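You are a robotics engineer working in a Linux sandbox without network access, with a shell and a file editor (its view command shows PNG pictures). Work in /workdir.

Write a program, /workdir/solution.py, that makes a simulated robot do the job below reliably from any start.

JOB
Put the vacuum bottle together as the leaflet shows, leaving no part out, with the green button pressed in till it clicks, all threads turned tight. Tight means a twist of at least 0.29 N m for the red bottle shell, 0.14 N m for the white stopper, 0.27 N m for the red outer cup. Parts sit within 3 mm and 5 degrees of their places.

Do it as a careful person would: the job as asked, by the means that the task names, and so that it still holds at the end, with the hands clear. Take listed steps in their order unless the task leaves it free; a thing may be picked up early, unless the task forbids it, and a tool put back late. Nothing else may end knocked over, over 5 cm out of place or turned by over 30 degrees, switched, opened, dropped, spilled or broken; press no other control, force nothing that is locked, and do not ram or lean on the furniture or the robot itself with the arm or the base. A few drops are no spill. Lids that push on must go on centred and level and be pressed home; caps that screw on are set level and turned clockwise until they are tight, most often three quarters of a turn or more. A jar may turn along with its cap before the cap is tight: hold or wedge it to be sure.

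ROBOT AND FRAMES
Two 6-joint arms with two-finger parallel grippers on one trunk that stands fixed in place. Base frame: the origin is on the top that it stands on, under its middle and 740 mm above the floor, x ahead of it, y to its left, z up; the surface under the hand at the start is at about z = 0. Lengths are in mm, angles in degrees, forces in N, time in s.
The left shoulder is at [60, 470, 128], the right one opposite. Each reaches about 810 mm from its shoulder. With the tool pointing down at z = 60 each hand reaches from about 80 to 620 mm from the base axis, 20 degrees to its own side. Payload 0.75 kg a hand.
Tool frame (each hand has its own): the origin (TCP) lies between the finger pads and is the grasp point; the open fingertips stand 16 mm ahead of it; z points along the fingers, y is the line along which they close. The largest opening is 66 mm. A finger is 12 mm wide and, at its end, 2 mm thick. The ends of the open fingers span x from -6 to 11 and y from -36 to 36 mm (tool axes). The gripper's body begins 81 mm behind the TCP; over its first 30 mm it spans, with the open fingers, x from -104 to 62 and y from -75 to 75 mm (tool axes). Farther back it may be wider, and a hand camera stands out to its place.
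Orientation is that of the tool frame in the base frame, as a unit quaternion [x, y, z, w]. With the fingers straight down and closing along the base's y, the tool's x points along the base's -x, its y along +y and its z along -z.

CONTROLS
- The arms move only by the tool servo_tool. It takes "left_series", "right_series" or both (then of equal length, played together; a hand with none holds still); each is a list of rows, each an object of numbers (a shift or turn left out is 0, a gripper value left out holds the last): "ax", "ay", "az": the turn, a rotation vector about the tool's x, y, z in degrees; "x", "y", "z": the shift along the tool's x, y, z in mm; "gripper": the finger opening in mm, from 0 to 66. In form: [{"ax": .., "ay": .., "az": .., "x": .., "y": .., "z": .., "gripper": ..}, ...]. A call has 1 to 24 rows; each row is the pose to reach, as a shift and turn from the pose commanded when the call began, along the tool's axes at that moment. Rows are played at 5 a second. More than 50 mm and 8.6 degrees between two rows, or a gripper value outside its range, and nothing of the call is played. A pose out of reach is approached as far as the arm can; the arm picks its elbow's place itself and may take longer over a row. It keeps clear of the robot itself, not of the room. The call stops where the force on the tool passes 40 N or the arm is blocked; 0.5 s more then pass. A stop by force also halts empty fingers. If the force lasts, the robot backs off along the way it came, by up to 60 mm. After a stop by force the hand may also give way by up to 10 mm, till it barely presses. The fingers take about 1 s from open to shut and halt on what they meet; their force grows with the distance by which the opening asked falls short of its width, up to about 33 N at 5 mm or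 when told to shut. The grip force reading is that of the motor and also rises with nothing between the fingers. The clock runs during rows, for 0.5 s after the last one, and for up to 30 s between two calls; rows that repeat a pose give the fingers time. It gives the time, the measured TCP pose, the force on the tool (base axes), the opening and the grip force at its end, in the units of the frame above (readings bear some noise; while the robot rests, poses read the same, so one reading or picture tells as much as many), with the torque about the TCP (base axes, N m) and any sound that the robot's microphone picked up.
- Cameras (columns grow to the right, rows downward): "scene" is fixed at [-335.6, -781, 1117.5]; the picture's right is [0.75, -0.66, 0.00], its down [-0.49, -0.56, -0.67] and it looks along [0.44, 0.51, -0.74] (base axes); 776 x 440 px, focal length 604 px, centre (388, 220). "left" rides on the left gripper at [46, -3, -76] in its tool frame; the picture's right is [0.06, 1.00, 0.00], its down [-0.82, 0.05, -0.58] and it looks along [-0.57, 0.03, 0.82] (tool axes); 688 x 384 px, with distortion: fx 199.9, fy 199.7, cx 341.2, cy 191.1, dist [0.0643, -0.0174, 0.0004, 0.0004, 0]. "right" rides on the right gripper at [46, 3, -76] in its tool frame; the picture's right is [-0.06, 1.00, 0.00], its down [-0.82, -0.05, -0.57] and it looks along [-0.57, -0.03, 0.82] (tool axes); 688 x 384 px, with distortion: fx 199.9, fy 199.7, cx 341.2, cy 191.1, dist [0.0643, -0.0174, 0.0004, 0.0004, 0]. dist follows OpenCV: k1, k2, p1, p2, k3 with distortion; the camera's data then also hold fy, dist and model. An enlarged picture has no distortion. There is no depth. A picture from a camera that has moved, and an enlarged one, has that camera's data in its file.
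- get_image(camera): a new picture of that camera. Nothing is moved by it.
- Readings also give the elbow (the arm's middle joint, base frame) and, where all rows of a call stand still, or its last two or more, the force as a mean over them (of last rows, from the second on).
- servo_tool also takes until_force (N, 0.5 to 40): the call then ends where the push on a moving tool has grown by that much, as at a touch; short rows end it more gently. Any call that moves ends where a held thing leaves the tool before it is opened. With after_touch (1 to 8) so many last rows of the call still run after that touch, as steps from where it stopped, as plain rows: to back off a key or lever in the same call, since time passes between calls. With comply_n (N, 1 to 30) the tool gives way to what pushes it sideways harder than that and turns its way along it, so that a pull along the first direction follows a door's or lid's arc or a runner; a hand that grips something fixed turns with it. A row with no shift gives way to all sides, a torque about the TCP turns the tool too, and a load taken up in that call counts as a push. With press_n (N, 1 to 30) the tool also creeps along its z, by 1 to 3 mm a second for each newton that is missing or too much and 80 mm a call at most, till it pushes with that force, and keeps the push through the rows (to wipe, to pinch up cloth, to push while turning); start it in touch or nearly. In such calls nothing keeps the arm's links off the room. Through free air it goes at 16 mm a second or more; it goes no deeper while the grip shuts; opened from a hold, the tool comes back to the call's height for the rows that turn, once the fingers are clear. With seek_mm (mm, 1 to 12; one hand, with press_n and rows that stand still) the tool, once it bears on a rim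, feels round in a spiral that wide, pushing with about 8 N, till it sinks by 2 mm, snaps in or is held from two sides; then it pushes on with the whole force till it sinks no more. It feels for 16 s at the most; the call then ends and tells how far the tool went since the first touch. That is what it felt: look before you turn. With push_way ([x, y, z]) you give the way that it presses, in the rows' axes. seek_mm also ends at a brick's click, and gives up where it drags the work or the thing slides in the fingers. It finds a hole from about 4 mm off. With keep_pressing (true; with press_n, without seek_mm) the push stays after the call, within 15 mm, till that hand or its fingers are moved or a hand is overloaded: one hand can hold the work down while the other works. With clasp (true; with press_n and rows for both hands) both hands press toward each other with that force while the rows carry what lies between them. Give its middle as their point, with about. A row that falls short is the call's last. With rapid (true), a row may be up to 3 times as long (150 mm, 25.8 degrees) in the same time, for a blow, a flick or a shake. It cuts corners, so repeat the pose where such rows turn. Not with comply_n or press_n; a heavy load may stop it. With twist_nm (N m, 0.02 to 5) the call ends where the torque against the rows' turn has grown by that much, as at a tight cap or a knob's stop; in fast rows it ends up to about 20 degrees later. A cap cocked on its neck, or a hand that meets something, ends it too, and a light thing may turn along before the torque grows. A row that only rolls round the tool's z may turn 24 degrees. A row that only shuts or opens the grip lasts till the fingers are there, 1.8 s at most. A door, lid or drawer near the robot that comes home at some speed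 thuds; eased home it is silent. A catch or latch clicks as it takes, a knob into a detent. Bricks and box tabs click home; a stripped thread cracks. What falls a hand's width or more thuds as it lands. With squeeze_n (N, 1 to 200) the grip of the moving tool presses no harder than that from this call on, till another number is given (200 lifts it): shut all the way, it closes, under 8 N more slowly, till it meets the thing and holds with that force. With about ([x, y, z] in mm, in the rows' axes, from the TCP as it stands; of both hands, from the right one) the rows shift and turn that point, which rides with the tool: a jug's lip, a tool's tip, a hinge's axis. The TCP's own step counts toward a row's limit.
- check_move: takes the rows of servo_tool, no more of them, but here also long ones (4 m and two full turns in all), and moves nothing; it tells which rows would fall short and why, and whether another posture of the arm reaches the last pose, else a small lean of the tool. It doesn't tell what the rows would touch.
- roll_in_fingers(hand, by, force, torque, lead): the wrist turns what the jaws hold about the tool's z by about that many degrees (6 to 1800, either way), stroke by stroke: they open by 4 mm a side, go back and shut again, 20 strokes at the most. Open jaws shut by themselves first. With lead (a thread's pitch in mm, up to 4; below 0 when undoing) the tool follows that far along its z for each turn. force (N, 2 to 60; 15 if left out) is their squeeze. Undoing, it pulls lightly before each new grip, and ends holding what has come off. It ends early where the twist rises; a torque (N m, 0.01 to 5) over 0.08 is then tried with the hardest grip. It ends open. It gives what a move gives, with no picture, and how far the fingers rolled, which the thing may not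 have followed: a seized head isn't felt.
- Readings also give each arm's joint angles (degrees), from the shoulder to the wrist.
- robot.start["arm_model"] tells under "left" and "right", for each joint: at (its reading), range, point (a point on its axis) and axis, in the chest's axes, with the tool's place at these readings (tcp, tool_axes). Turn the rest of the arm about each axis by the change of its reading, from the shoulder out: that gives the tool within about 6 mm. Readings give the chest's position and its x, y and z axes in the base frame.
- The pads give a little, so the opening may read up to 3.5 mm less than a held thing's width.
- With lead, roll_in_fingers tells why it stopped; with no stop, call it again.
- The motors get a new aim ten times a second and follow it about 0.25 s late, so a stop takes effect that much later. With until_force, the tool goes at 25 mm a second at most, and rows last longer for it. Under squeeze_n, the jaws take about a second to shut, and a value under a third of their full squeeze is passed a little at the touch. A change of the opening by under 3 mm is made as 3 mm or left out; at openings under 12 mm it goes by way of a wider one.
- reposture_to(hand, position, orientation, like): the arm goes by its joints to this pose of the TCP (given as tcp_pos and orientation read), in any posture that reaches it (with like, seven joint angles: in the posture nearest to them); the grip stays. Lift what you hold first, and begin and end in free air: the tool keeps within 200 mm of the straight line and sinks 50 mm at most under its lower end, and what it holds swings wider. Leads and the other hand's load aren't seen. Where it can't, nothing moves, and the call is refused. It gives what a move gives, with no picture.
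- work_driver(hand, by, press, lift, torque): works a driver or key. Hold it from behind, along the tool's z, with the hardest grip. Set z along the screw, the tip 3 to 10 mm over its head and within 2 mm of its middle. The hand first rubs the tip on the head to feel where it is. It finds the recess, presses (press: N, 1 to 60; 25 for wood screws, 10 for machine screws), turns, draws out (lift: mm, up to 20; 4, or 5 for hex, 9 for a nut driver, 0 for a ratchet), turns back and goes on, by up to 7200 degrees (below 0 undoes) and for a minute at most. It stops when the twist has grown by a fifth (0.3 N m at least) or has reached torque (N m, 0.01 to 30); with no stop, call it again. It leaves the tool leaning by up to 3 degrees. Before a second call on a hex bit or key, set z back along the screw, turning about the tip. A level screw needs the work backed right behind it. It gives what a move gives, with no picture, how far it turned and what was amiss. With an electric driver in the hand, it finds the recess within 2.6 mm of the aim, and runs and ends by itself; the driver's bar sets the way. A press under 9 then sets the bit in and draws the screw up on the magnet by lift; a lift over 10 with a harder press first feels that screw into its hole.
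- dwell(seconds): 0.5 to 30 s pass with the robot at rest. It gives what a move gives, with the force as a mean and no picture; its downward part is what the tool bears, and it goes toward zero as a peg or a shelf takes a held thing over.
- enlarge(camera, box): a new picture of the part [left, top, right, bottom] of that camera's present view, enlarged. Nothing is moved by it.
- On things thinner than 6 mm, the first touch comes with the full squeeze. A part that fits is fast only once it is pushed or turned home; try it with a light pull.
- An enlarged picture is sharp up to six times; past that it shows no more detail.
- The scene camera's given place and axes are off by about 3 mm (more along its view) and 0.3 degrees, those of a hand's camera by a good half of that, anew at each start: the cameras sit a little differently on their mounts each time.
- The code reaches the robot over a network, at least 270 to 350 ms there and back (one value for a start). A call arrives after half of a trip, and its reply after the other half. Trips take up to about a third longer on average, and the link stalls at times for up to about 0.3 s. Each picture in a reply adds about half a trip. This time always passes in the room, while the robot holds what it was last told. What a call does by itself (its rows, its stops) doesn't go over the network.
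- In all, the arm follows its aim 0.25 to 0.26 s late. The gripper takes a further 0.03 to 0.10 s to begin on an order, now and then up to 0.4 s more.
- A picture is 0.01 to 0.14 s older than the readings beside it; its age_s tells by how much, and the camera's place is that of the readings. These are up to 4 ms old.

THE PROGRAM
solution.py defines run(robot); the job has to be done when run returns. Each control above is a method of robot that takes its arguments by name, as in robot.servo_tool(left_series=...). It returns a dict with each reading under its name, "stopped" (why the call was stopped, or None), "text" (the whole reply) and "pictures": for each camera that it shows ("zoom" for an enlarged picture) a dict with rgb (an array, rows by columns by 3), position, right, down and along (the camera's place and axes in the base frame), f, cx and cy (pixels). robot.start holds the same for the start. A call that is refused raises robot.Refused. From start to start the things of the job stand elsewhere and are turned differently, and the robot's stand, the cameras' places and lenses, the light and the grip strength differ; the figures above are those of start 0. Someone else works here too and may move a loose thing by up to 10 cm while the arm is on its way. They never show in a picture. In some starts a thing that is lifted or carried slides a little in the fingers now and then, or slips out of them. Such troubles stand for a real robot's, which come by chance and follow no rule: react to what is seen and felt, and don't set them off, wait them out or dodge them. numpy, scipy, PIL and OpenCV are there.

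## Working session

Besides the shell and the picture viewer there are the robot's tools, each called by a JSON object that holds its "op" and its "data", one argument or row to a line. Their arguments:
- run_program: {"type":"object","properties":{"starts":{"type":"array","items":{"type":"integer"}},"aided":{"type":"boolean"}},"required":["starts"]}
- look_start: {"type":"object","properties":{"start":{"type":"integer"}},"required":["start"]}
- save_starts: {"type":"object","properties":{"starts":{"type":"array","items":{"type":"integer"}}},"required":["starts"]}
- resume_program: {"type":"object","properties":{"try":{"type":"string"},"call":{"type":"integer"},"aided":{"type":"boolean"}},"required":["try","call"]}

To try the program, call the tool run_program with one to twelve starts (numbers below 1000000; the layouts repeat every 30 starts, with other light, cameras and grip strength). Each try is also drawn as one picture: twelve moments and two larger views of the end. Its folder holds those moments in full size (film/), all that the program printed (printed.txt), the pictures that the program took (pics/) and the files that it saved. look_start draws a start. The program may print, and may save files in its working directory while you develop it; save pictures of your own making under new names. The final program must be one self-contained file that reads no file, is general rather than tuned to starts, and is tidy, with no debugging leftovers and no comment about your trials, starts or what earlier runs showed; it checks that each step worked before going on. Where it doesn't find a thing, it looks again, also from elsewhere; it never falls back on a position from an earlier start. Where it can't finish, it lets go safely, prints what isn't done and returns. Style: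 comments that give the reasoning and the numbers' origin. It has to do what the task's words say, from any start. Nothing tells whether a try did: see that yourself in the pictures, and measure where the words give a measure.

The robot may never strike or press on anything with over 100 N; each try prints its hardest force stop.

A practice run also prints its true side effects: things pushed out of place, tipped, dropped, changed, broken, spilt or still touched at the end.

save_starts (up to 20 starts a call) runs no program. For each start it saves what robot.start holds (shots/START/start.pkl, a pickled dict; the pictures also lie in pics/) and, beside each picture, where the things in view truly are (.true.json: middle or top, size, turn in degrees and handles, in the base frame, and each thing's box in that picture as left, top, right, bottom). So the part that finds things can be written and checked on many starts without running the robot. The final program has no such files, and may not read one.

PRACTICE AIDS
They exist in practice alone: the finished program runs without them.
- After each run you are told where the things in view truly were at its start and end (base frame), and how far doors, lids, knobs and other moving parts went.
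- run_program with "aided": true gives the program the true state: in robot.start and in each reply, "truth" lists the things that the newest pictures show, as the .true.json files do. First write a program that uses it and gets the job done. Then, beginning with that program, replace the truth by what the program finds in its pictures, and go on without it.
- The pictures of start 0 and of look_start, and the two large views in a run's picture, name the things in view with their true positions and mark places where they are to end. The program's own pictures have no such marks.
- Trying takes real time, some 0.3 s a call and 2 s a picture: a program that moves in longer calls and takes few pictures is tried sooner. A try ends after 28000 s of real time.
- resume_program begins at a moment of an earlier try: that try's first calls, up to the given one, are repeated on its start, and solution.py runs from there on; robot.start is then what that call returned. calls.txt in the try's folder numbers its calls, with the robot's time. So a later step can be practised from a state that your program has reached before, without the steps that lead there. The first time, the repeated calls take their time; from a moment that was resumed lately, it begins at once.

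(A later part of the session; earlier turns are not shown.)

```bash
cd /workdir && V=2 dev/L 45_2019 414 530 | cut -c1-220 | head -220
```

```text
[416 736s] GRIP ring 31.50 32.10
[418 738s] LOOK left camera f377
[418 738s]       + left       q0.96 vis0.63 n107 sur0.3 jump [-0.   0.   0.1] [-0.1  0.   0. ] 
[418 738s]       - board      q0.96 vis0.06 n18 sur0.6 jump [ 0.9 -1.4 -0.1] [0.1 0.  0.2] 
[418 738s]       - ring       q0.54 vis0.72 n449 sur0.3 jump [-0.5 -0.1  0.2] [-0.3 -0.   0.1] err[-1.2 -2.6  0.6] tilt 1.2/0
[418 738s]       - ring       q0.15 vis0.80 n502 sur2.1 jump [-7.6 -0.1 -4.3] [ 6.   6.7 -8.8] err[-1.2 -2.6  0.6] tilt 1.2/0
[418 738s]       - ring       q0.15 vis0.73 n452 sur2.1 jump [-8.6  0.  -2.4] [  5.9  -3.8 -10.3] err[-1.2 -2.6  0.6] tilt 1.2/0
[418 738s]       - ring       q0.18 vis0.72 n455 sur1.9 jump [-6.6  2.1 -1.3] [ 6.5 -0.4 -8.3] err[-1.2 -2.6  0.6] tilt 1.2/0
[418 738s]       - ring       q0.17 vis0.71 n444 sur3.0 jump [  3.3  12.1 -15.6] [18.3 -3.8  4.4] err[-1.2 -2.6  0.6] tilt 1.2/0
[418 738s]       - ring       q0.19 vis0.73 n456 sur3.1 jump [-1.4 11.5 -8. ] [22.   1.2 -1.1] err[-1.2 -2.6  0.6] tilt 1.2/0
[418 738s]       - ring       q0.55 vis0.72 n450 sur1.4 jump [-0.8  6.7 -4. ] [9.8 0.  0.9] err[-1.2 -2.6  0.6] tilt 1.2/0
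[418 738s]       - ring       q0.54 vis0.72 n449 sur0.2 jump [-0.5 -0.1  0.2] [-0.3 -0.1  0.2] err[-1.2 -2.6  0.6] tilt 1.2/0
[418 738s]       - ring       q0.42 vis0.73 n457 sur1.8 jump [ 0.6 -6.9  5.3] [-7.  -5.9 -0.6] err[-1.2 -2.6  0.6] tilt 1.2/0
[418 738s]       - ring       q0.20 vis0.91 n553 sur3.6 jump [  3.  -11.1  13.7] [-4.4 -6.1 -1.2] err[-1.2 -2.6  0.6] tilt 1.2/0
[418 738s]       - ring       q0.10 vis0.86 n90 sur1.7 jump [ 0.4  5.1 -5.4] [ 0.8 -0.9  5.6] err[-1.2 -2.6  0.6] tilt 1.2/0
[418 738s]       - ring       q0.28 vis0.73 n323 sur4.5 jump [-9.6 -5.9 13.4] [  3.5  10.4 -11.9] err[-1.2 -2.6  0.6] tilt 1.2/0
[418 738s]       - ring       q0.14 vis0.70 n76 sur2.9 jump [  8.8 -14.2  -9.6] [-10.3  -5.1   1.3] err[-1.2 -2.6  0.6] tilt 1.2/0
[418 738s]       - ring       q0.25 vis0.41 n253 sur1.3 jump [-0.1  3.6  5.9] [ 1.  -1.8  1.1] err[-1.2 -2.6  0.6] tilt 1.2/0
[418 738s]       + ring       q0.54 vis0.72 n449 sur0.3 jump [-0.5 -0.1  0.2] [-0.3 -0.   0.1] err[-1.2 -2.6  0.6] tilt 1.2/0
[418 738s]       joints [ 1.46 -1.02  0.69 -4.86 -1.2   2.2   0.06  0.1  -0.09  0.18 -0.05  0.09]
[418 738s] HOLD ring True 31.50 [0.78 0.87]
[418 738s] HOVER ring 0.89 2.00
[421 749s] LOOK left camera f190
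[421 749s]       + left       q0.88 vis0.90 n131 sur0.1 jump [-0.  0. -0.] [-0. -0.  0.] 
[421 749s]       + board      q0.81 vis0.29 n93 sur1.4 jump [3.5 3.3 2.6] [-0.5  0.   0.6] 
[421 749s]       + shell      q0.74 vis0.35 n91 sur0.5 jump [ 0.7  0.1 -0.8] [-0.  0. -0.] err[-1.6 -1.8 -1.1] tilt 0.1/0
[421 749s]       + inner cup  q0.80 vis0.90 n65 sur0.7 jump [-0.1  0.5  0.2] [-0.  -0.4  0.3] err[-2.6 -3.9  0.5] tilt 0.8/0
[421 749s]       + outer cup  q0.67 vis0.77 n51 sur0.6 jump [-0.1 -0.5  0.2] [ 0.  -0.   0.1] err[-4.8 -3.7 -0.7] tilt 0.2/0
[421 749s]       - ring       q0.72 vis0.74 n340 sur0.4 jump [ 0.1 -0.1  0.2] [-0.2 -0.6  0.1] err[-1.4 -1.3  0.8] tilt 1.0/3
[421 749s]       + ring       q0.72 vis0.74 n340 sur0.4 jump [ 0.1 -0.1  0.2] [-0.2 -0.6  0.1] err[-1.4 -1.3  0.8] tilt 1.0/3
[421 749s]       joints [ 1.44 -1.01  0.72 -4.86 -1.12  2.06  0.02 -0.    0.2  -0.14  0.25 -0.27]
[421 749s] HOLD ring True 31.50 [0.57 0.84]
[421 749s] PECK ring 37 [0. 0. 0.]
[422 749s] LOOK scene camera f2350
[422 749s]       - board      q0.38 vis0.09 n37 sur0.2 jump [0. 0. 0.] [ 0. -0.  0.] 
[422 749s]       + shell      q0.77 vis0.24 n141 sur1.4 jump [ 0.5  0.9 -0.3] [-0.1  0.1  0.3] err[-2.6 -2.4 -1. ] tilt 0.1/0
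[422 749s]       + bumper     q0.74 vis0.57 n378 sur0.9 jump [ 0.1  0.5 -0.2] [-1.2  1.6  3.8] err[-3.2 -3.   0.2] tilt 1.0/0
[422 749s]       - foot       q0.95 vis0.10 n86 sur0.9 jump [ 0.1 -0.2  0.1] [ 0.  -0.1 -0.5] err[-2.7 -2.5  0.6] tilt 0.3/0
[422 749s]       - ring       q0.63 vis0.22 n111 sur2.0 jump [0.6 1.  0.4] [ 1.9 -0.1 -0.7] err[-2.5 -2.4  0.5] tilt 1.2/3
[422 749s]       + ring       q0.63 vis0.22 n111 sur2.0 jump [0.6 1.  0.4] [ 1.9 -0.1 -0.7] err[-2.5 -2.4  0.5] tilt 1.2/3
[422 749s] MISS [ -2.07   2.11 -12.24] [-1.16  0.01 -0.05] sd [0.4  0.36 0.45]
[428 757s] LOOK left camera f375
[428 757s]       + left       q0.94 vis0.63 n108 sur0.2 jump [-0.  -0.   0.1] [-0.1  0.   0. ] 
[428 757s]       + board      q0.84 vis0.28 n90 sur0.7 jump [1.2 0.3 0.5] [-0.2  0.1 -0. ] 
[428 757s]       - shell      q0.41 vis0.34 n127 sur2.0 jump [-0.2  0.3  0.8] [ 0.1  0.4 -0.1] err[-2.6 -2.4 -1. ] tilt 0.1/0
[428 757s]       + inner cup  q0.84 vis0.91 n107 sur1.5 jump [-0.4  0.7  0.2] [ 0.  -1.1  0.6] err[-2.7 -3.8  0.6] tilt 0.7/0
[428 757s]       + outer cup  q0.73 vis0.76 n71 sur0.9 jump [ 0.3  0.4 -0.1] [-0.   0.3 -0.2] err[-4.8 -3.6 -0.7] tilt 0.2/0
[428 757s]       - shell      q0.70 vis0.31 n115 sur0.9 jump [ 0.1 -0.7 -1.6] [2.1 0.5 0.1] err[-2.6 -2.4 -1. ] tilt 0.1/0
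[428 757s]       - ring       q0.58 vis0.72 n447 sur0.7 jump [ 0.1 -0.1 -0.5] [-0.3 -0.6 -0.2] err[-3.3 -1.7  1. ] tilt 0.7/1
[428 757s]       - ring       q0.20 vis0.66 n416 sur2.9 jump [-7.3 -0.5 -6.9] [14.  -9.9 -5.5] err[-3.3 -1.7  1. ] tilt 0.7/1
[428 757s]       - ring       q0.21 vis0.65 n399 sur2.1 jump [-8.8 -1.5 -1.8] [ 2.3 -6.8 -7.5] err[-3.3 -1.7  1. ] tilt 0.7/1
[428 757s]       - ring       q0.19 vis0.64 n405 sur2.3 jump [-9.4 -4.5  6. ] [-11.2  -2.   -6.3] err[-3.3 -1.7  1. ] tilt 0.7/1
[428 757s]       - ring       q0.21 vis0.72 n456 sur2.1 jump [ 2.5  8.1 -9.2] [ 8.2 -5.4  0.3] err[-3.3 -1.7  1. ] tilt 0.7/1
[428 757s]       - ring       q0.36 vis0.72 n444 sur2.5 jump [ -1.1  11.6 -11.5] [16.7  2.4  1.7] err[-3.3 -1.7  1. ] tilt 0.7/1
[428 757s]       - ring       q0.56 vis0.72 n449 sur1.4 jump [-0.1  6.5 -4.8] [ 9.7  0.6 -0.5] err[-3.3 -1.7  1. ] tilt 0.7/1
[428 757s]       - ring       q0.58 vis0.72 n448 sur0.2 jump [ 0.1 -0.1 -0.5] [-0.3 -0.6 -0.2] err[-3.3 -1.7  1. ] tilt 0.7/1
[428 757s]       - ring       q0.56 vis0.72 n448 sur1.5 jump [ 0.3 -7.3  2.6] [-10.3  -1.2  -0.6] err[-3.3 -1.7  1. ] tilt 0.7/1
[428 757s]       - ring       q0.21 vis0.86 n526 sur3.7 jump [  2.7 -11.1  10.6] [ -5.8 -10.2   0.1] err[-3.3 -1.7  1. ] tilt 0.7/1
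[428 757s]       - ring       q0.11 vis1.00 n375 sur3.3 jump [3.5 0.5 1.3] [14.5 -1.4 -1.3] err[-3.3 -1.7  1. ] tilt 0.7/1
[428 757s]       - ring       q0.24 vis0.86 n387 sur3.2 jump [-0.4 -3.2 -2.9] [  3.    0.9 -14.5] err[-3.3 -1.7  1. ] tilt 0.7/1
[428 757s]       - ring       q0.15 vis0.92 n413 sur2.5 jump [  3.8 -12.7   2.3] [-5.9  3.7  1.1] err[-3.3 -1.7  1. ] tilt 0.7/1
[428 757s]       - ring       q0.30 vis0.41 n257 sur1.7 jump [5.  3.7 5.1] [ 0.6 -3.3 -4.7] err[-3.3 -1.7  1. ] tilt 0.7/1
[428 757s]       + ring       q0.58 vis0.72 n447 sur0.7 jump [ 0.1 -0.1 -0.5] [-0.3 -0.6 -0.2] err[-3.3 -1.7  1. ] tilt 0.7/1
[428 757s]       joints [ 1.35 -1.03  0.77 -4.71 -1.12  1.86 -0.1  -0.03  0.12 -0.01  0.25 -0.29]
[428 757s] HOLD ring True 31.50 [0.78 0.79]
[428 757s] MISS [-1.32  1.59 -4.26] [ 0.7  -0.03  0.15] sd [0.59 0.5  0.42]
[434 765s] LOOK left camera f375
[434 765s]       + left       q0.94 vis0.63 n107 sur0.2 jump [-0.  -0.   0.1] [-0.  0.  0.] 
[434 765s]       + board      q0.86 vis0.28 n90 sur0.5 jump [0.6 0.2 0.7] [-0.1  0.   0.1] 
[434 765s]       + shell      q0.54 vis0.30 n114 sur1.5 jump [0.1 0.1 0.6] [ 0.1  0.4 -0.1] err[-2.5 -2.5 -1. ] tilt 0.2/0
[434 765s]       - liner      q0.51 vis0.04 n18 sur1.1 jump [0.3 0.  0. ] [ 0.  -0.7  0.3] err[-2.3 -2.2  0.7] tilt 0.2/0
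[434 765s]       + inner cup  q0.85 vis0.89 n105 sur0.9 jump [-0.1  0.1 -0.6] [ 0.  -0.6  0.2] err[-2.7 -3.8  0.6] tilt 0.7/0
[434 765s]       + outer cup  q0.70 vis0.76 n71 sur0.4 jump [-0.1  0.2 -0.1] [ 0.   0.4 -0.2] err[-4.8 -3.7 -0.7] tilt 0.2/0
[434 765s]       - ring       q0.55 vis0.72 n449 sur0.2 jump [-0.  -0.  -0.1] [-0.1 -0.2 -0.1] err[-2.8 -2.   0.6] tilt 0.9/1
[434 765s]       - ring       q0.17 vis0.71 n435 sur2.1 jump [-6.8  0.5 -2.3] [ 5.  -7.4 -8. ] err[-2.8 -2.   0.6] tilt 0.9/1
[434 765s]       - ring       q0.22 vis0.67 n421 sur2.9 jump [ 7.8  2.2 -6.7] [ 3.   9.9 12. ] err[-2.8 -2.   0.6] tilt 0.9/1
[434 765s]       - ring       q0.15 vis0.70 n436 sur4.1 jump [  4.   12.3 -21.8] [23.   6.6  9.7] err[-2.8 -2.   0.6] tilt 0.9/1
[434 765s]       - ring       q0.25 vis0.71 n446 sur2.7 jump [ -3.9   8.9 -12.5] [ 8.8  3.  -5.3] err[-2.8 -2.   0.6] tilt 0.9/1
[434 765s]       - ring       q0.34 vis0.72 n449 sur2.5 jump [-1.7  9.5 -7.1] [16.6  1.7 -3. ] err[-2.8 -2.   0.6] tilt 0.9/1
[434 765s]       - ring       q0.55 vis0.72 n450 sur1.4 jump [-0.2  6.6 -4.4] [9.9 0.3 0.3] err[-2.8 -2.   0.6] tilt 0.9/1
[434 765s]       - ring       q0.55 vis0.72 n449 sur0.1 jump [-0.  -0.  -0.1] [-0.1 -0.2 -0.1] err[-2.8 -2.   0.6] tilt 0.9/1
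[434 765s]       - ring       q0.55 vis0.72 n449 sur1.4 jump [ 0.3 -7.3  3. ] [-10.1  -0.7  -0.4] err[-2.8 -2.   0.6] tilt 0.9/1
[434 765s]       - ring       q0.22 vis0.83 n514 sur3.2 jump [ -0.4 -12.5  11.4] [-8.2  1.6 -1. ] err[-2.8 -2.   0.6] tilt 0.9/1
[434 765s]       - ring       q0.11 vis1.00 n114 sur1.2 jump [-0.9  1.5  0.1] [8.1 0.9 0.9] err[-2.8 -2.   0.6] tilt 0.9/1
[434 765s]       - ring       q0.18 vis0.82 n442 sur3.5 jump [-4.1 -3.1  7.8] [ 6.7  9.3 -7.2] err[-2.8 -2.   0.6] tilt 0.9/1
[434 765s]       - ring       q0.16 vis1.00 n118 sur2.8 jump [  5.6 -15.   -2.6] [-8.7 -5.   5.2] err[-2.8 -2.   0.6] tilt 0.9/1
[434 765s]       - ring       q0.23 vis0.42 n264 sur1.5 jump [-2.2  6.9  4.8] [7.9 1.1 4.3] err[-2.8 -2.   0.6] tilt 0.9/1
[434 765s]       + ring       q0.55 vis0.72 n449 sur0.2 jump [-0.  -0.  -0.1] [-0.1 -0.2 -0.1] err[-2.8 -2.   0.6] tilt 0.9/1
[434 765s]       joints [ 1.37 -1.03  0.77 -4.73 -1.14  1.9  -0.06 -0.1   0.27 -0.05  0.19 -0.19]
[434 765s] HOLD ring True 31.50 [0.78 0.8 ]
[434 765s] MISS [-1.82  2.79 -6.78] [0.85 0.33 0.26] sd [0.41 0.45 0.35]
[440 774s] LOOK left camera f375
[440 774s]       + left       q0.94 vis0.63 n107 sur0.1 jump [-0.  -0.   0.1] [-0.  0.  0.] 
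[440 774s]       + board      q0.83 vis0.28 n88 sur0.5 jump [0.6 0.4 0.7] [-0.1  0.   0.1] 
[440 774s]       + shell      q0.80 vis0.29 n111 sur0.6 jump [ 0.2  0.1 -0.3] [ 0. -0. -0.] err[-2.5 -2.5 -1. ] tilt 0.2/0
[440 774s]       - liner      q0.50 vis0.04 n18 sur1.5 jump [0.4 0.  0.2] [ 0.  -1.2  0.6] err[-2.3 -2.2  0.7] tilt 0.2/0
[440 774s]       + inner cup  q0.85 vis0.89 n104 sur0.7 jump [-0.1  0.3 -0.4] [ 0.  -0.8  0.4] err[-2.7 -3.9  0.6] tilt 0.7/0
[440 774s]       + outer cup  q0.69 vis0.76 n71 sur0.3 jump [ 0.1  0.1 -0. ] [ 0.   0.3 -0.2] err[-4.8 -3.7 -0.7] tilt 0.2/0
[440 774s]       - button     q0.02 vis0.22 n17 sur0.3 jump [ 0.  -0.1  0.1] [0. 0. 0.] err[-4.9 -2.7  0.4] tilt 0.3/0
[440 774s]       - ring       q0.55 vis0.72 n449 sur0.0 jump [ 0. -0. -0.] [-0. -0. -0.] err[-2.5 -1.9  1. ] tilt 0.9/1
[440 774s]       - ring       q0.19 vis0.69 n434 sur1.9 jump [-8.7 -1.  -5.4] [ 3.   4.8 -4.5] err[-2.5 -1.9  1. ] tilt 0.9/1
[440 774s]       - ring       q0.19 vis0.67 n418 sur2.0 jump [-8.5 -0.7 -3.8] [-2.   0.5 -3.8] err[-2.5 -1.9  1. ] tilt 0.9/1
[440 774s]       - ring       q0.17 vis0.70 n443 sur3.5 jump [  4.1  11.2 -17.6] [23.2 -6.1  0.4] err[-2.5 -1.9  1. ] tilt 0.9/1
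[440 774s]       - ring       q0.22 vis0.71 n446 sur2.6 jump [  0.3  10.8 -13.2] [14.1  3.7  1.6] err[-2.5 -1.9  1. ] tilt 0.9/1
[440 774s]       - ring       q0.37 vis0.71 n446 sur2.6 jump [-2.2  9.8 -6.1] [17.   3.5 -1.6] err[-2.5 -1.9  1. ] tilt 0.9/1
[440 774s]       - ring       q0.57 vis0.72 n447 sur1.4 jump [-0.2  6.7 -4.3] [10.   0.5  0.3] err[-2.5 -1.9  1. ] tilt 0.9/1
[440 774s]       - ring       q0.55 vis0.72 n449 sur0.0 jump [ 0. -0. -0.] [-0. -0. -0.] err[-2.5 -1.9  1. ] tilt 0.9/1
[440 774s]       - ring       q0.44 vis0.74 n460 sur1.3 jump [ 0.5 -6.6  4.6] [-6.4 -2.1 -0.5] err[-2.5 -1.9  1. ] tilt 0.9/1
[440 774s]       - ring       q0.23 vis0.86 n528 sur3.4 jump [ -1.1 -12.4  12.2] [-7.7  2.  -0. ] err[-2.5 -1.9  1. ] tilt 0.9/1
[440 774s]       - ring       q0.23 vis0.60 n224 sur3.2 jump [-1.2  8.8  2.4] [-5.   0.1  0.3] err[-2.5 -1.9  1. ] tilt 0.9/1
[440 774s]       - ring       q0.21 vis0.79 n322 sur3.9 jump [-7.9 -4.7 10.5] [  2.3   9.7 -10. ] err[-2.5 -1.9  1. ] tilt 0.9/1
[440 774s]       - ring       q0.14 vis0.91 n104 sur2.8 jump [  6.6 -13.   -4.5] [-11.8  -6.3   6.3] err[-2.5 -1.9  1. ] tilt 0.9/1
[440 774s]       - ring       q0.24 vis0.44 n262 sur2.1 jump [ 4.1 10.3  3. ] [11.9 -4.4 -1. ] err[-2.5 -1.9  1. ] tilt 0.9/1
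[440 774s]       + ring       q0.55 vis0.72 n449 sur0.0 jump [ 0. -0. -0.] [-0. -0. -0.] err[-2.5 -1.9  1. ] tilt 0.9/1
[440 774s]       joints [ 1.36 -1.02  0.77 -4.72 -1.13  1.88 -0.07 -0.07  0.23 -0.04  0.2  -0.23]
[440 774s] HOLD ring True 31.50 [0.78 0.78]
[440 774s] MISS [-1.04  2.6  -9.27] [0.7  0.5  0.23] sd [0.41 0.44 0.36]
[446 782s] LOOK left camera f375
[446 782s]       + left       q0.95 vis0.63 n107 sur0.1 jump [-0.  -0.   0.1] [-0.  0.  0.] 
[446 782s]       + board      q0.85 vis0.27 n86 sur0.4 jump [0.7 0.1 0.3] [-0.1  0.   0. ] 
[446 782s]       + shell      q0.52 vis0.34 n129 sur1.0 jump [0.1 0.1 0.3] [0.  0.1 0. ] err[-2.4 -2.5 -1. ] tilt 0.2/0
[446 782s]       + inner cup  q0.86 vis0.91 n106 sur0.6 jump [-0.1  0.2 -0.4] [ 0.  -1.   0.4] err[-2.7 -3.9  0.7] tilt 0.7/0
[446 782s]       + outer cup  q0.66 vis0.69 n65 sur0.5 jump [ 0.1  0.2 -0.1] [-0.   0.2 -0.1] err[-4.8 -3.7 -0.6] tilt 0.2/0
[446 782s]       - ring       q0.56 vis0.72 n448 sur0.0 jump [ 0. -0.  0.] [ 0.  -0.  -0.1] err[-2.4 -1.6  1. ] tilt 0.5/2
[446 782s]       - ring       q0.10 vis0.65 n389 sur2.8 jump [ -8.3   0.7 -16.5] [15.   3.7 -4.7] err[-2.4 -1.6  1. ] tilt 0.5/2
[446 782s]       - ring       q0.21 vis0.69 n435 sur1.9 jump [-7.7 -1.5  3. ] [-1.5  5.1 -8.1] err[-2.4 -1.6  1. ] tilt 0.5/2
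[446 782s]       - ring       q0.21 vis0.66 n416 sur2.3 jump [-8.9 -3.2  5.3] [-10.8  -3.1  -6.5] err[-2.4 -1.6  1. ] tilt 0.5/2
[446 782s]       - ring       q0.21 vis0.72 n450 sur2.4 jump [ 2.4  9.5 -8.8] [13.9 -5.8 -0.9] err[-2.4 -1.6  1. ] tilt 0.5/2
[446 782s]       - ring       q0.36 vis0.71 n446 sur2.7 jump [-2.3  9.8 -5.9] [17.1  4.  -1.4] err[-2.4 -1.6  1. ] tilt 0.5/2
[446 782s]       - ring       q0.55 vis0.72 n450 sur1.4 jump [-0.2  6.7 -4.3] [10.   0.4  0.3] err[-2.4 -1.6  1. ] tilt 0.5/2
[446 782s]       - ring       q0.56 vis0.72 n448 sur0.0 jump [ 0. -0.  0.] [ 0. -0. -0.] err[-2.4 -1.6  1. ] tilt 0.5/2
[446 782s]       - ring       q0.47 vis0.73 n459 sur1.4 jump [ 0.1 -6.5  5.1] [-5.8  1.1 -0.4] err[-2.4 -1.6  1. ] tilt 0.5/2
[446 782s]       - ring       q0.22 vis0.87 n536 sur3.6 jump [ -1.3 -12.7  13.1] [-7.5  1.7  0.9] err[-2.4 -1.6  1. ] tilt 0.5/2
[446 782s]       - ring       q0.08 vis0.96 n117 sur2.5 jump [-6.6 -0.3  6.2] [ 9.5  4.2 -0.3] err[-2.4 -1.6  1. ] tilt 0.5/2
[446 782s]       - ring       q0.23 vis0.79 n404 sur3.5 jump [-7.  -3.1  5.6] [  5.5   8.9 -10.9] err[-2.4 -1.6  1. ] tilt 0.5/2
[446 782s]       - ring       q0.30 vis0.44 n270 sur2.6 jump [ 0.8 14.7  3.5] [17.7  0.3 -1.5] err[-2.4 -1.6  1. ] tilt 0.5/2
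[446 782s]       - ring       q0.32 vis0.40 n250 sur1.9 jump [0.8 4.3 4.3] [ 2.3  5.7 -6.4] err[-2.4 -1.6  1. ] tilt 0.5/2
[446 782s]       + ring       q0.56 vis0.72 n448 sur0.0 jump [ 0. -0.  0.] [ 0.  -0.  -0.1] err[-2.4 -1.6  1. ] tilt 0.5/2
[446 782s]       joints [ 1.36 -1.02  0.77 -4.72 -1.13  1.88 -0.08 -0.08  0.25 -0.05  0.18 -0.18]
[446 782s] HOLD ring True 31.50 [0.78 0.8 ]
[447 786s] SINK ring to 41.37 F 0 got [ 1.75 -3.91 48.89]
[448 788s] SINK ring to 40.89 F 4 got [ 1.57 -1.6  34.99]
[449 790s] SINK ring to 29.00 F 4 got [ 0.94 -0.84 24.39]
[449 790s] PECK ring 25 [0. 0. 0.]
[450 790s] LOOK scene camera f2565
[450 790s]       - board      q0.39 vis0.07 n28 sur0.2 jump [0. 0. 0.] [ 0. -0.  0.] 
[450 790s]       + shell      q0.78 vis0.18 n107 sur0.5 jump [ 0.1 -0.  -0.1] [-0.   0.  -0.1] err[-2.5 -2.6 -1. ] tilt 0.2/0
[450 790s]       + bumper     q0.73 vis0.56 n399 sur0.7 jump [ 0.   0.3 -0.2] [-0.9  1.3  3.4] err[-3.2 -3.1  0.3] tilt 1.2/0
[450 790s]       - foot       q0.95 vis0.10 n92 sur1.0 jump [ 0.  -0.2  0.1] [ 0.  -0.2 -0.8] err[-2.6 -2.6  0.6] tilt 0.3/0
[450 790s]       - ring       q0.62 vis0.24 n129 sur1.3 jump [ 0.9  1.6 -2.4] [ 1.3  0.3 -1.1] err[-2.6 -2.3  1.7] tilt 0.4/3
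[450 790s]       + ring       q0.62 vis0.24 n129 sur1.3 jump [ 0.9  1.6 -2.4] [ 1.3  0.3 -1.1] err[-2.6 -2.3  1.7] tilt 0.4/3
[450 790s] MISS [0.11 1.98 4.75] [-0.35  0.14  0.02] sd [0.78 0.32 1.93]
[452 792s] LOOK left camera f375
[452 792s]       + left       q0.95 vis0.62 n106 sur0.1 jump [-0.  -0.   0.1] [-0. -0.  0.] 
[452 792s]       + board      q0.80 vis0.32 n102 sur1.4 jump [0.3 2.2 0.9] [-0.3 -0.1  0.1] 
[452 792s]       + shell      q0.50 vis0.45 n156 sur2.1 jump [-0.4 -0.4 -0.1] [-0.  -0.   0.1] err[-2.5 -2.6 -0.9] tilt 0.1/0
[452 792s]       - liner      q0.29 vis0.06 n29 sur0.6 jump [-0.1  0.1 -0.2] [ 0.1 -0.5  0.3] err[-2.3 -2.2  0.7] tilt 0.2/0
[452 792s]       + inner cup  q0.82 vis0.92 n110 sur1.9 jump [-0.4 -0.2  0.4] [ 0.  -0.4  0. ] err[-2.8 -3.9  0.7] tilt 0.7/0
[452 792s]       + outer cup  q0.72 vis0.57 n55 sur1.4 jump [ 0.5  0.6 -0.1] [-0.1  0.1 -0.1] err[-4.8 -3.7 -0.6] tilt 0.2/0
[452 792s]       + button     q0.73 vis0.71 n55 sur1.0 jump [ 0.3 -0.1  0.3] [-0.1 -0.1  0.1] err[-4.9 -2.8  0.3] tilt 0.4/0
[452 792s]       - ring       q0.54 vis0.72 n450 sur0.3 jump [ 0.   0.1 -0.2] [ 0.1 -0.4 -0.2] err[-2.5 -2.2  0.8] tilt 1.2/3
[452 792s]       - ring       q0.28 vis0.52 n327 sur1.7 jump [-5.8  1.1 -7.9] [ 8.2  5.1 -0.6] err[-2.5 -2.2  0.8] tilt 1.2/3
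[452 792s]       - ring       q0.36 vis0.51 n311 sur1.7 jump [-6.   0.5 -3. ] [ 1.2 -3.  -8.1] err[-2.5 -2.2  0.8] tilt 1.2/3
[452 792s]       - ring       q0.25 vis0.55 n344 sur1.3 jump [-2.8  2.8 -6.2] [ 3.2  0.7 -3.5] err[-2.5 -2.2  0.8] tilt 1.2/3
[452 792s]       - ring       q0.28 vis0.54 n339 sur0.8 jump [-3.2 -0.3  0.1] [-1.2  3.7 -2. ] err[-2.5 -2.2  0.8] tilt 1.2/3
[452 792s]       - ring       q0.21 vis0.72 n449 sur3.5 jump [ 4.6  8.9 -5.8] [19.2 -9.5 -3. ] err[-2.5 -2.2  0.8] tilt 1.2/3
[452 792s]       - ring       q0.56 vis0.72 n450 sur1.4 jump [-0.1  6.7 -4.4] [10.1  0.2  0.1] err[-2.5 -2.2  0.8] tilt 1.2/3
[452 792s]       - ring       q0.54 vis0.72 n450 sur0.1 jump [ 0.   0.1 -0.2] [ 0.1 -0.4 -0.2] err[-2.5 -2.2  0.8] tilt 1.2/3
[452 792s]       - ring       q0.47 vis0.73 n455 sur1.3 jump [ 0.4 -6.5  4.6] [-5.9 -0.1 -1. ] err[-2.5 -2.2  0.8] tilt 1.2/3
[452 792s]       - ring       q0.19 vis0.93 n563 sur4.2 jump [ -1.4 -11.8  14.9] [-4.   3.   1.2] err[-2.5 -2.2  0.8] tilt 1.2/3
[452 792s]       - ring       q0.13 vis1.00 n128 sur4.0 jump [-2.2 -3.4  9.9] [11.9  1.4 -8.5] err[-2.5 -2.2  0.8] tilt 1.2/3
[452 792s]       - ring       q0.21 vis0.82 n333 sur4.6 jump [-7.  -6.  12.7] [  3.6  13.1 -11.4] err[-2.5 -2.2  0.8] tilt 1.2/3
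[452 792s]       - ring       q0.16 vis0.83 n310 sur2.8 jump [ 10.6 -12.2  -4.3] [-6.8 -5.9 -2.5] err[-2.5 -2.2  0.8] tilt 1.2/3
[452 792s]       - ring       q0.33 vis0.41 n254 sur2.7 jump [-8.1  3.7  8.7] [ 1.6 10.4  2.2] err[-2.5 -2.2  0.8] tilt 1.2/3
[452 792s]       + ring       q0.54 vis0.72 n450 sur0.3 jump [ 0.   0.1 -0.2] [ 0.1 -0.4 -0.2] err[-2.5 -2.2  0.8] tilt 1.2/3
[452 792s]       joints [ 1.33 -0.99  0.72 -4.69 -1.07  1.82 -0.11  0.13 -0.16  0.02  0.36 -0.27]
[452 792s] HOLD ring True 31.50 [0.78 0.63]
[452 792s] MISS [-1.04 -0.21  1.5 ] [-1.13  0.28  0.12] sd [0.33 0.38 0.32]
[458 800s] LOOK left camera f375
[458 800s]       + left       q0.97 vis0.63 n107 sur0.1 jump [-0.  -0.   0.1] [-0. -0.  0.] 
[458 800s]       + board      q0.86 vis0.27 n87 sur0.5 jump [ 0.9  0.3 -0.4] [-0.  -0.   0.1] 
[458 800s]       + shell      q0.49 vis0.38 n135 sur1.0 jump [-0.   0.3  0. ] [ 0.   0.1 -0. ] err[-2.5 -2.6 -0.8] tilt 0.1/0
[458 800s]       - liner      q0.39 vis0.05 n26 sur1.5 jump [0.  0.3 0.2] [ 0.1 -1.2  0.6] err[-2.3 -2.2  0.7] tilt 0.2/0
[458 800s]       + inner cup  q0.82 vis0.93 n111 sur1.4 jump [-0.3  0.2  0.4] [ 0.  -0.8  0.3] err[-2.8 -3.9  0.7] tilt 0.7/0
[458 800s]       + outer cup  q0.73 vis0.85 n81 sur1.2 jump [0.6 0.5 0. ] [-0.1  0.5 -0.2] err[-4.8 -3.7 -0.6] tilt 0.2/0
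[458 800s]       - ring       q0.55 vis0.72 n449 sur0.1 jump [ 0. -0. -0.] [-0.1 -0.1 -0. ] err[-2.6 -1.8  1. ] tilt 0.3/2
[458 800s]       - ring       q0.26 vis0.62 n389 sur2.3 jump [-8.3 -2.  -0.9] [ 6.8  5.2 -7.9] err[-2.6 -1.8  1. ] tilt 0.3/2
[458 800s]       - ring       q0.25 vis0.62 n384 sur2.8 jump [-8.3 -3.4  9. ] [-6.4  9.5 -8.8] err[-2.6 -1.8  1. ] tilt 0.3/2
[458 800s]       - ring       q0.22 vis0.57 n340 sur2.4 jump [-7.2 -4.1 12.3] [-7.5  0.2 -1.5] err[-2.6 -1.8  1. ] tilt 0.3/2
[458 800s]       - ring       q0.21 vis0.62 n392 sur2.7 jump [ 9.   3.2 -3.4] [ 2.1  3.7 14.2] err[-2.6 -1.8  1. ] tilt 0.3/2
[458 800s]       - ring       q0.32 vis0.71 n441 sur2.5 jump [ 4.7  7.8 -8.8] [ 8.5 -9.2  0.5] err[-2.6 -1.8  1. ] tilt 0.3/2
[458 800s]       - ring       q0.54 vis0.72 n452 sur1.4 jump [-0.2  6.7 -4.3] [10.   0.4  0.3] err[-2.6 -1.8  1. ] tilt 0.3/2
[458 800s]       - ring       q0.55 vis0.72 n449 sur0.0 jump [ 0. -0. -0.] [-0.1 -0.1 -0. ] err[-2.6 -1.8  1. ] tilt 0.3/2
[458 800s]       - ring       q0.54 vis0.72 n448 sur1.5 jump [ 0.3 -7.4  3. ] [-10.1   0.5  -1. ] err[-2.6 -1.8  1. ] tilt 0.3/2
[458 800s]       - ring       q0.23 vis0.88 n540 sur3.4 jump [  2.1 -12.1  12.4] [-7.2 -2.1 -0.8] err[-2.6 -1.8  1. ] tilt 0.3/2
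[458 800s]       - ring       q0.12 vis0.81 n86 sur1.9 jump [ 1.3  5.3 -4.4] [ 2.1 -1.4  7.1] err[-2.6 -1.8  1. ] tilt 0.3/2
[458 800s]       - ring       q0.22 vis0.73 n295 sur4.1 jump [-8.2 -5.1  9.9] [  2.8   8.7 -12.5] err[-2.6 -1.8  1. ] tilt 0.3/2
[458 800s]       - ring       q0.13 vis0.95 n352 sur2.3 jump [  4.5 -12.9  -4.7] [-7.7 -2.  -2.9] err[-2.6 -1.8  1. ] tilt 0.3/2
[458 800s]       - ring       q0.29 vis0.41 n255 sur1.2 jump [1.6 4.4 0.8] [ 1.3 -4.7  1.3] err[-2.6 -1.8  1. ] tilt 0.3/2
[458 800s]       + ring       q0.55 vis0.72 n449 sur0.1 jump [ 0. -0. -0.] [-0.1 -0.1 -0. ] err[-2.6 -1.8  1. ] tilt 0.3/2
[458 800s]       joints [ 1.33 -0.99  0.72 -4.7  -1.07  1.81 -0.09  0.09 -0.06 -0.03  0.28 -0.26]
[458 800s] HOLD ring True 31.50 [0.78 0.66]
[458 800s] MISS [-0.99  0.51 -6.37] [-0.06  0.33  0.39] sd [0.34 0.4  0.32]
[464 809s] LOOK left camera f375
[464 809s]       + left       q0.96 vis0.63 n107 sur0.1 jump [-0.  -0.   0.1] [-0. -0.  0.] 
[464 809s]       + board      q0.88 vis0.26 n83 sur0.5 jump [ 0.6  0.1 -0.4] [-0. -0. -0.] 
[464 809s]       - shell      q0.40 vis0.34 n121 sur2.3 jump [-0.2  0.3  1. ] [-0.  -0.3  0.1] err[-2.5 -2.6 -0.8] tilt 0.1/0
[464 809s]       - liner      q0.43 vis0.05 n23 sur1.2 jump [-0.   0.5 -0.1] [ 0.1 -0.5  0.3] err[-2.3 -2.2  0.7] tilt 0.2/0
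[464 809s]       + inner cup  q0.84 vis0.92 n109 sur1.5 jump [-0.3  0.3  0.5] [ 0.  -0.6  0.2] err[-2.8 -3.9  0.8] tilt 0.6/0
[464 809s]       + outer cup  q0.75 vis0.85 n81 sur0.5 jump [0.2 0.2 0. ] [-0.   0.4 -0.2] err[-4.8 -3.7 -0.6] tilt 0.2/0
[464 809s]       - shell      q0.43 vis0.34 n121 sur0.3 jump [-0.3  0.5  0.4] [ 0.1 -0.  -0.2] err[-2.5 -2.6 -0.8] tilt 0.1/0
[464 809s]       - ring       q0.55 vis0.72 n450 sur0.1 jump [-0. -0. -0.] [-0.1  0.1  0. ] err[-3.2 -2.2  0.8] tilt 0.9/1
[464 809s]       - ring       q0.19 vis0.62 n391 sur1.9 jump [-8.2 -1.7 -0.3] [ 0.5  7.5 -3.3] err[-3.2 -2.2  0.8] tilt 0.9/1
[464 809s]       - ring       q0.16 vis0.60 n365 sur3.0 jump [-15.6  -1.   -3.7] [  2.8   6.5 -12. ] err[-3.2 -2.2  0.8] tilt 0.9/1
[464 809s]       - ring       q0.18 vis0.67 n423 sur3.2 jump [  2.7   7.4 -19.7] [18.8 -4.   2.6] err[-3.2 -2.2  0.8] tilt 0.9/1
[464 809s]       - ring       q0.19 vis0.70 n441 sur3.3 jump [  3.6  11.5 -18.2] [13.9 -1.2  3.4] err[-3.2 -2.2  0.8] tilt 0.9/1
[464 809s]       - ring       q0.32 vis0.74 n446 sur2.3 jump [ 3.4  9.5 -8.5] [12.8 -6.3 -0.3] err[-3.2 -2.2  0.8] tilt 0.9/1
[464 809s]       - ring       q0.57 vis0.72 n449 sur1.4 jump [-0.2  6.7 -4.3] [9.9 0.7 0.3] err[-3.2 -2.2  0.8] tilt 0.9/1
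[464 809s]       - ring       q0.55 vis0.72 n450 sur0.0 jump [-0. -0. -0.] [-0.1  0.1 -0. ] err[-3.2 -2.2  0.8] tilt 0.9/1
[464 809s]       - ring       q0.43 vis0.74 n460 sur1.3 jump [ 0.5 -6.6  4.5] [-6.3 -2.2 -0.7] err[-3.2 -2.2  0.8] tilt 0.9/1
```

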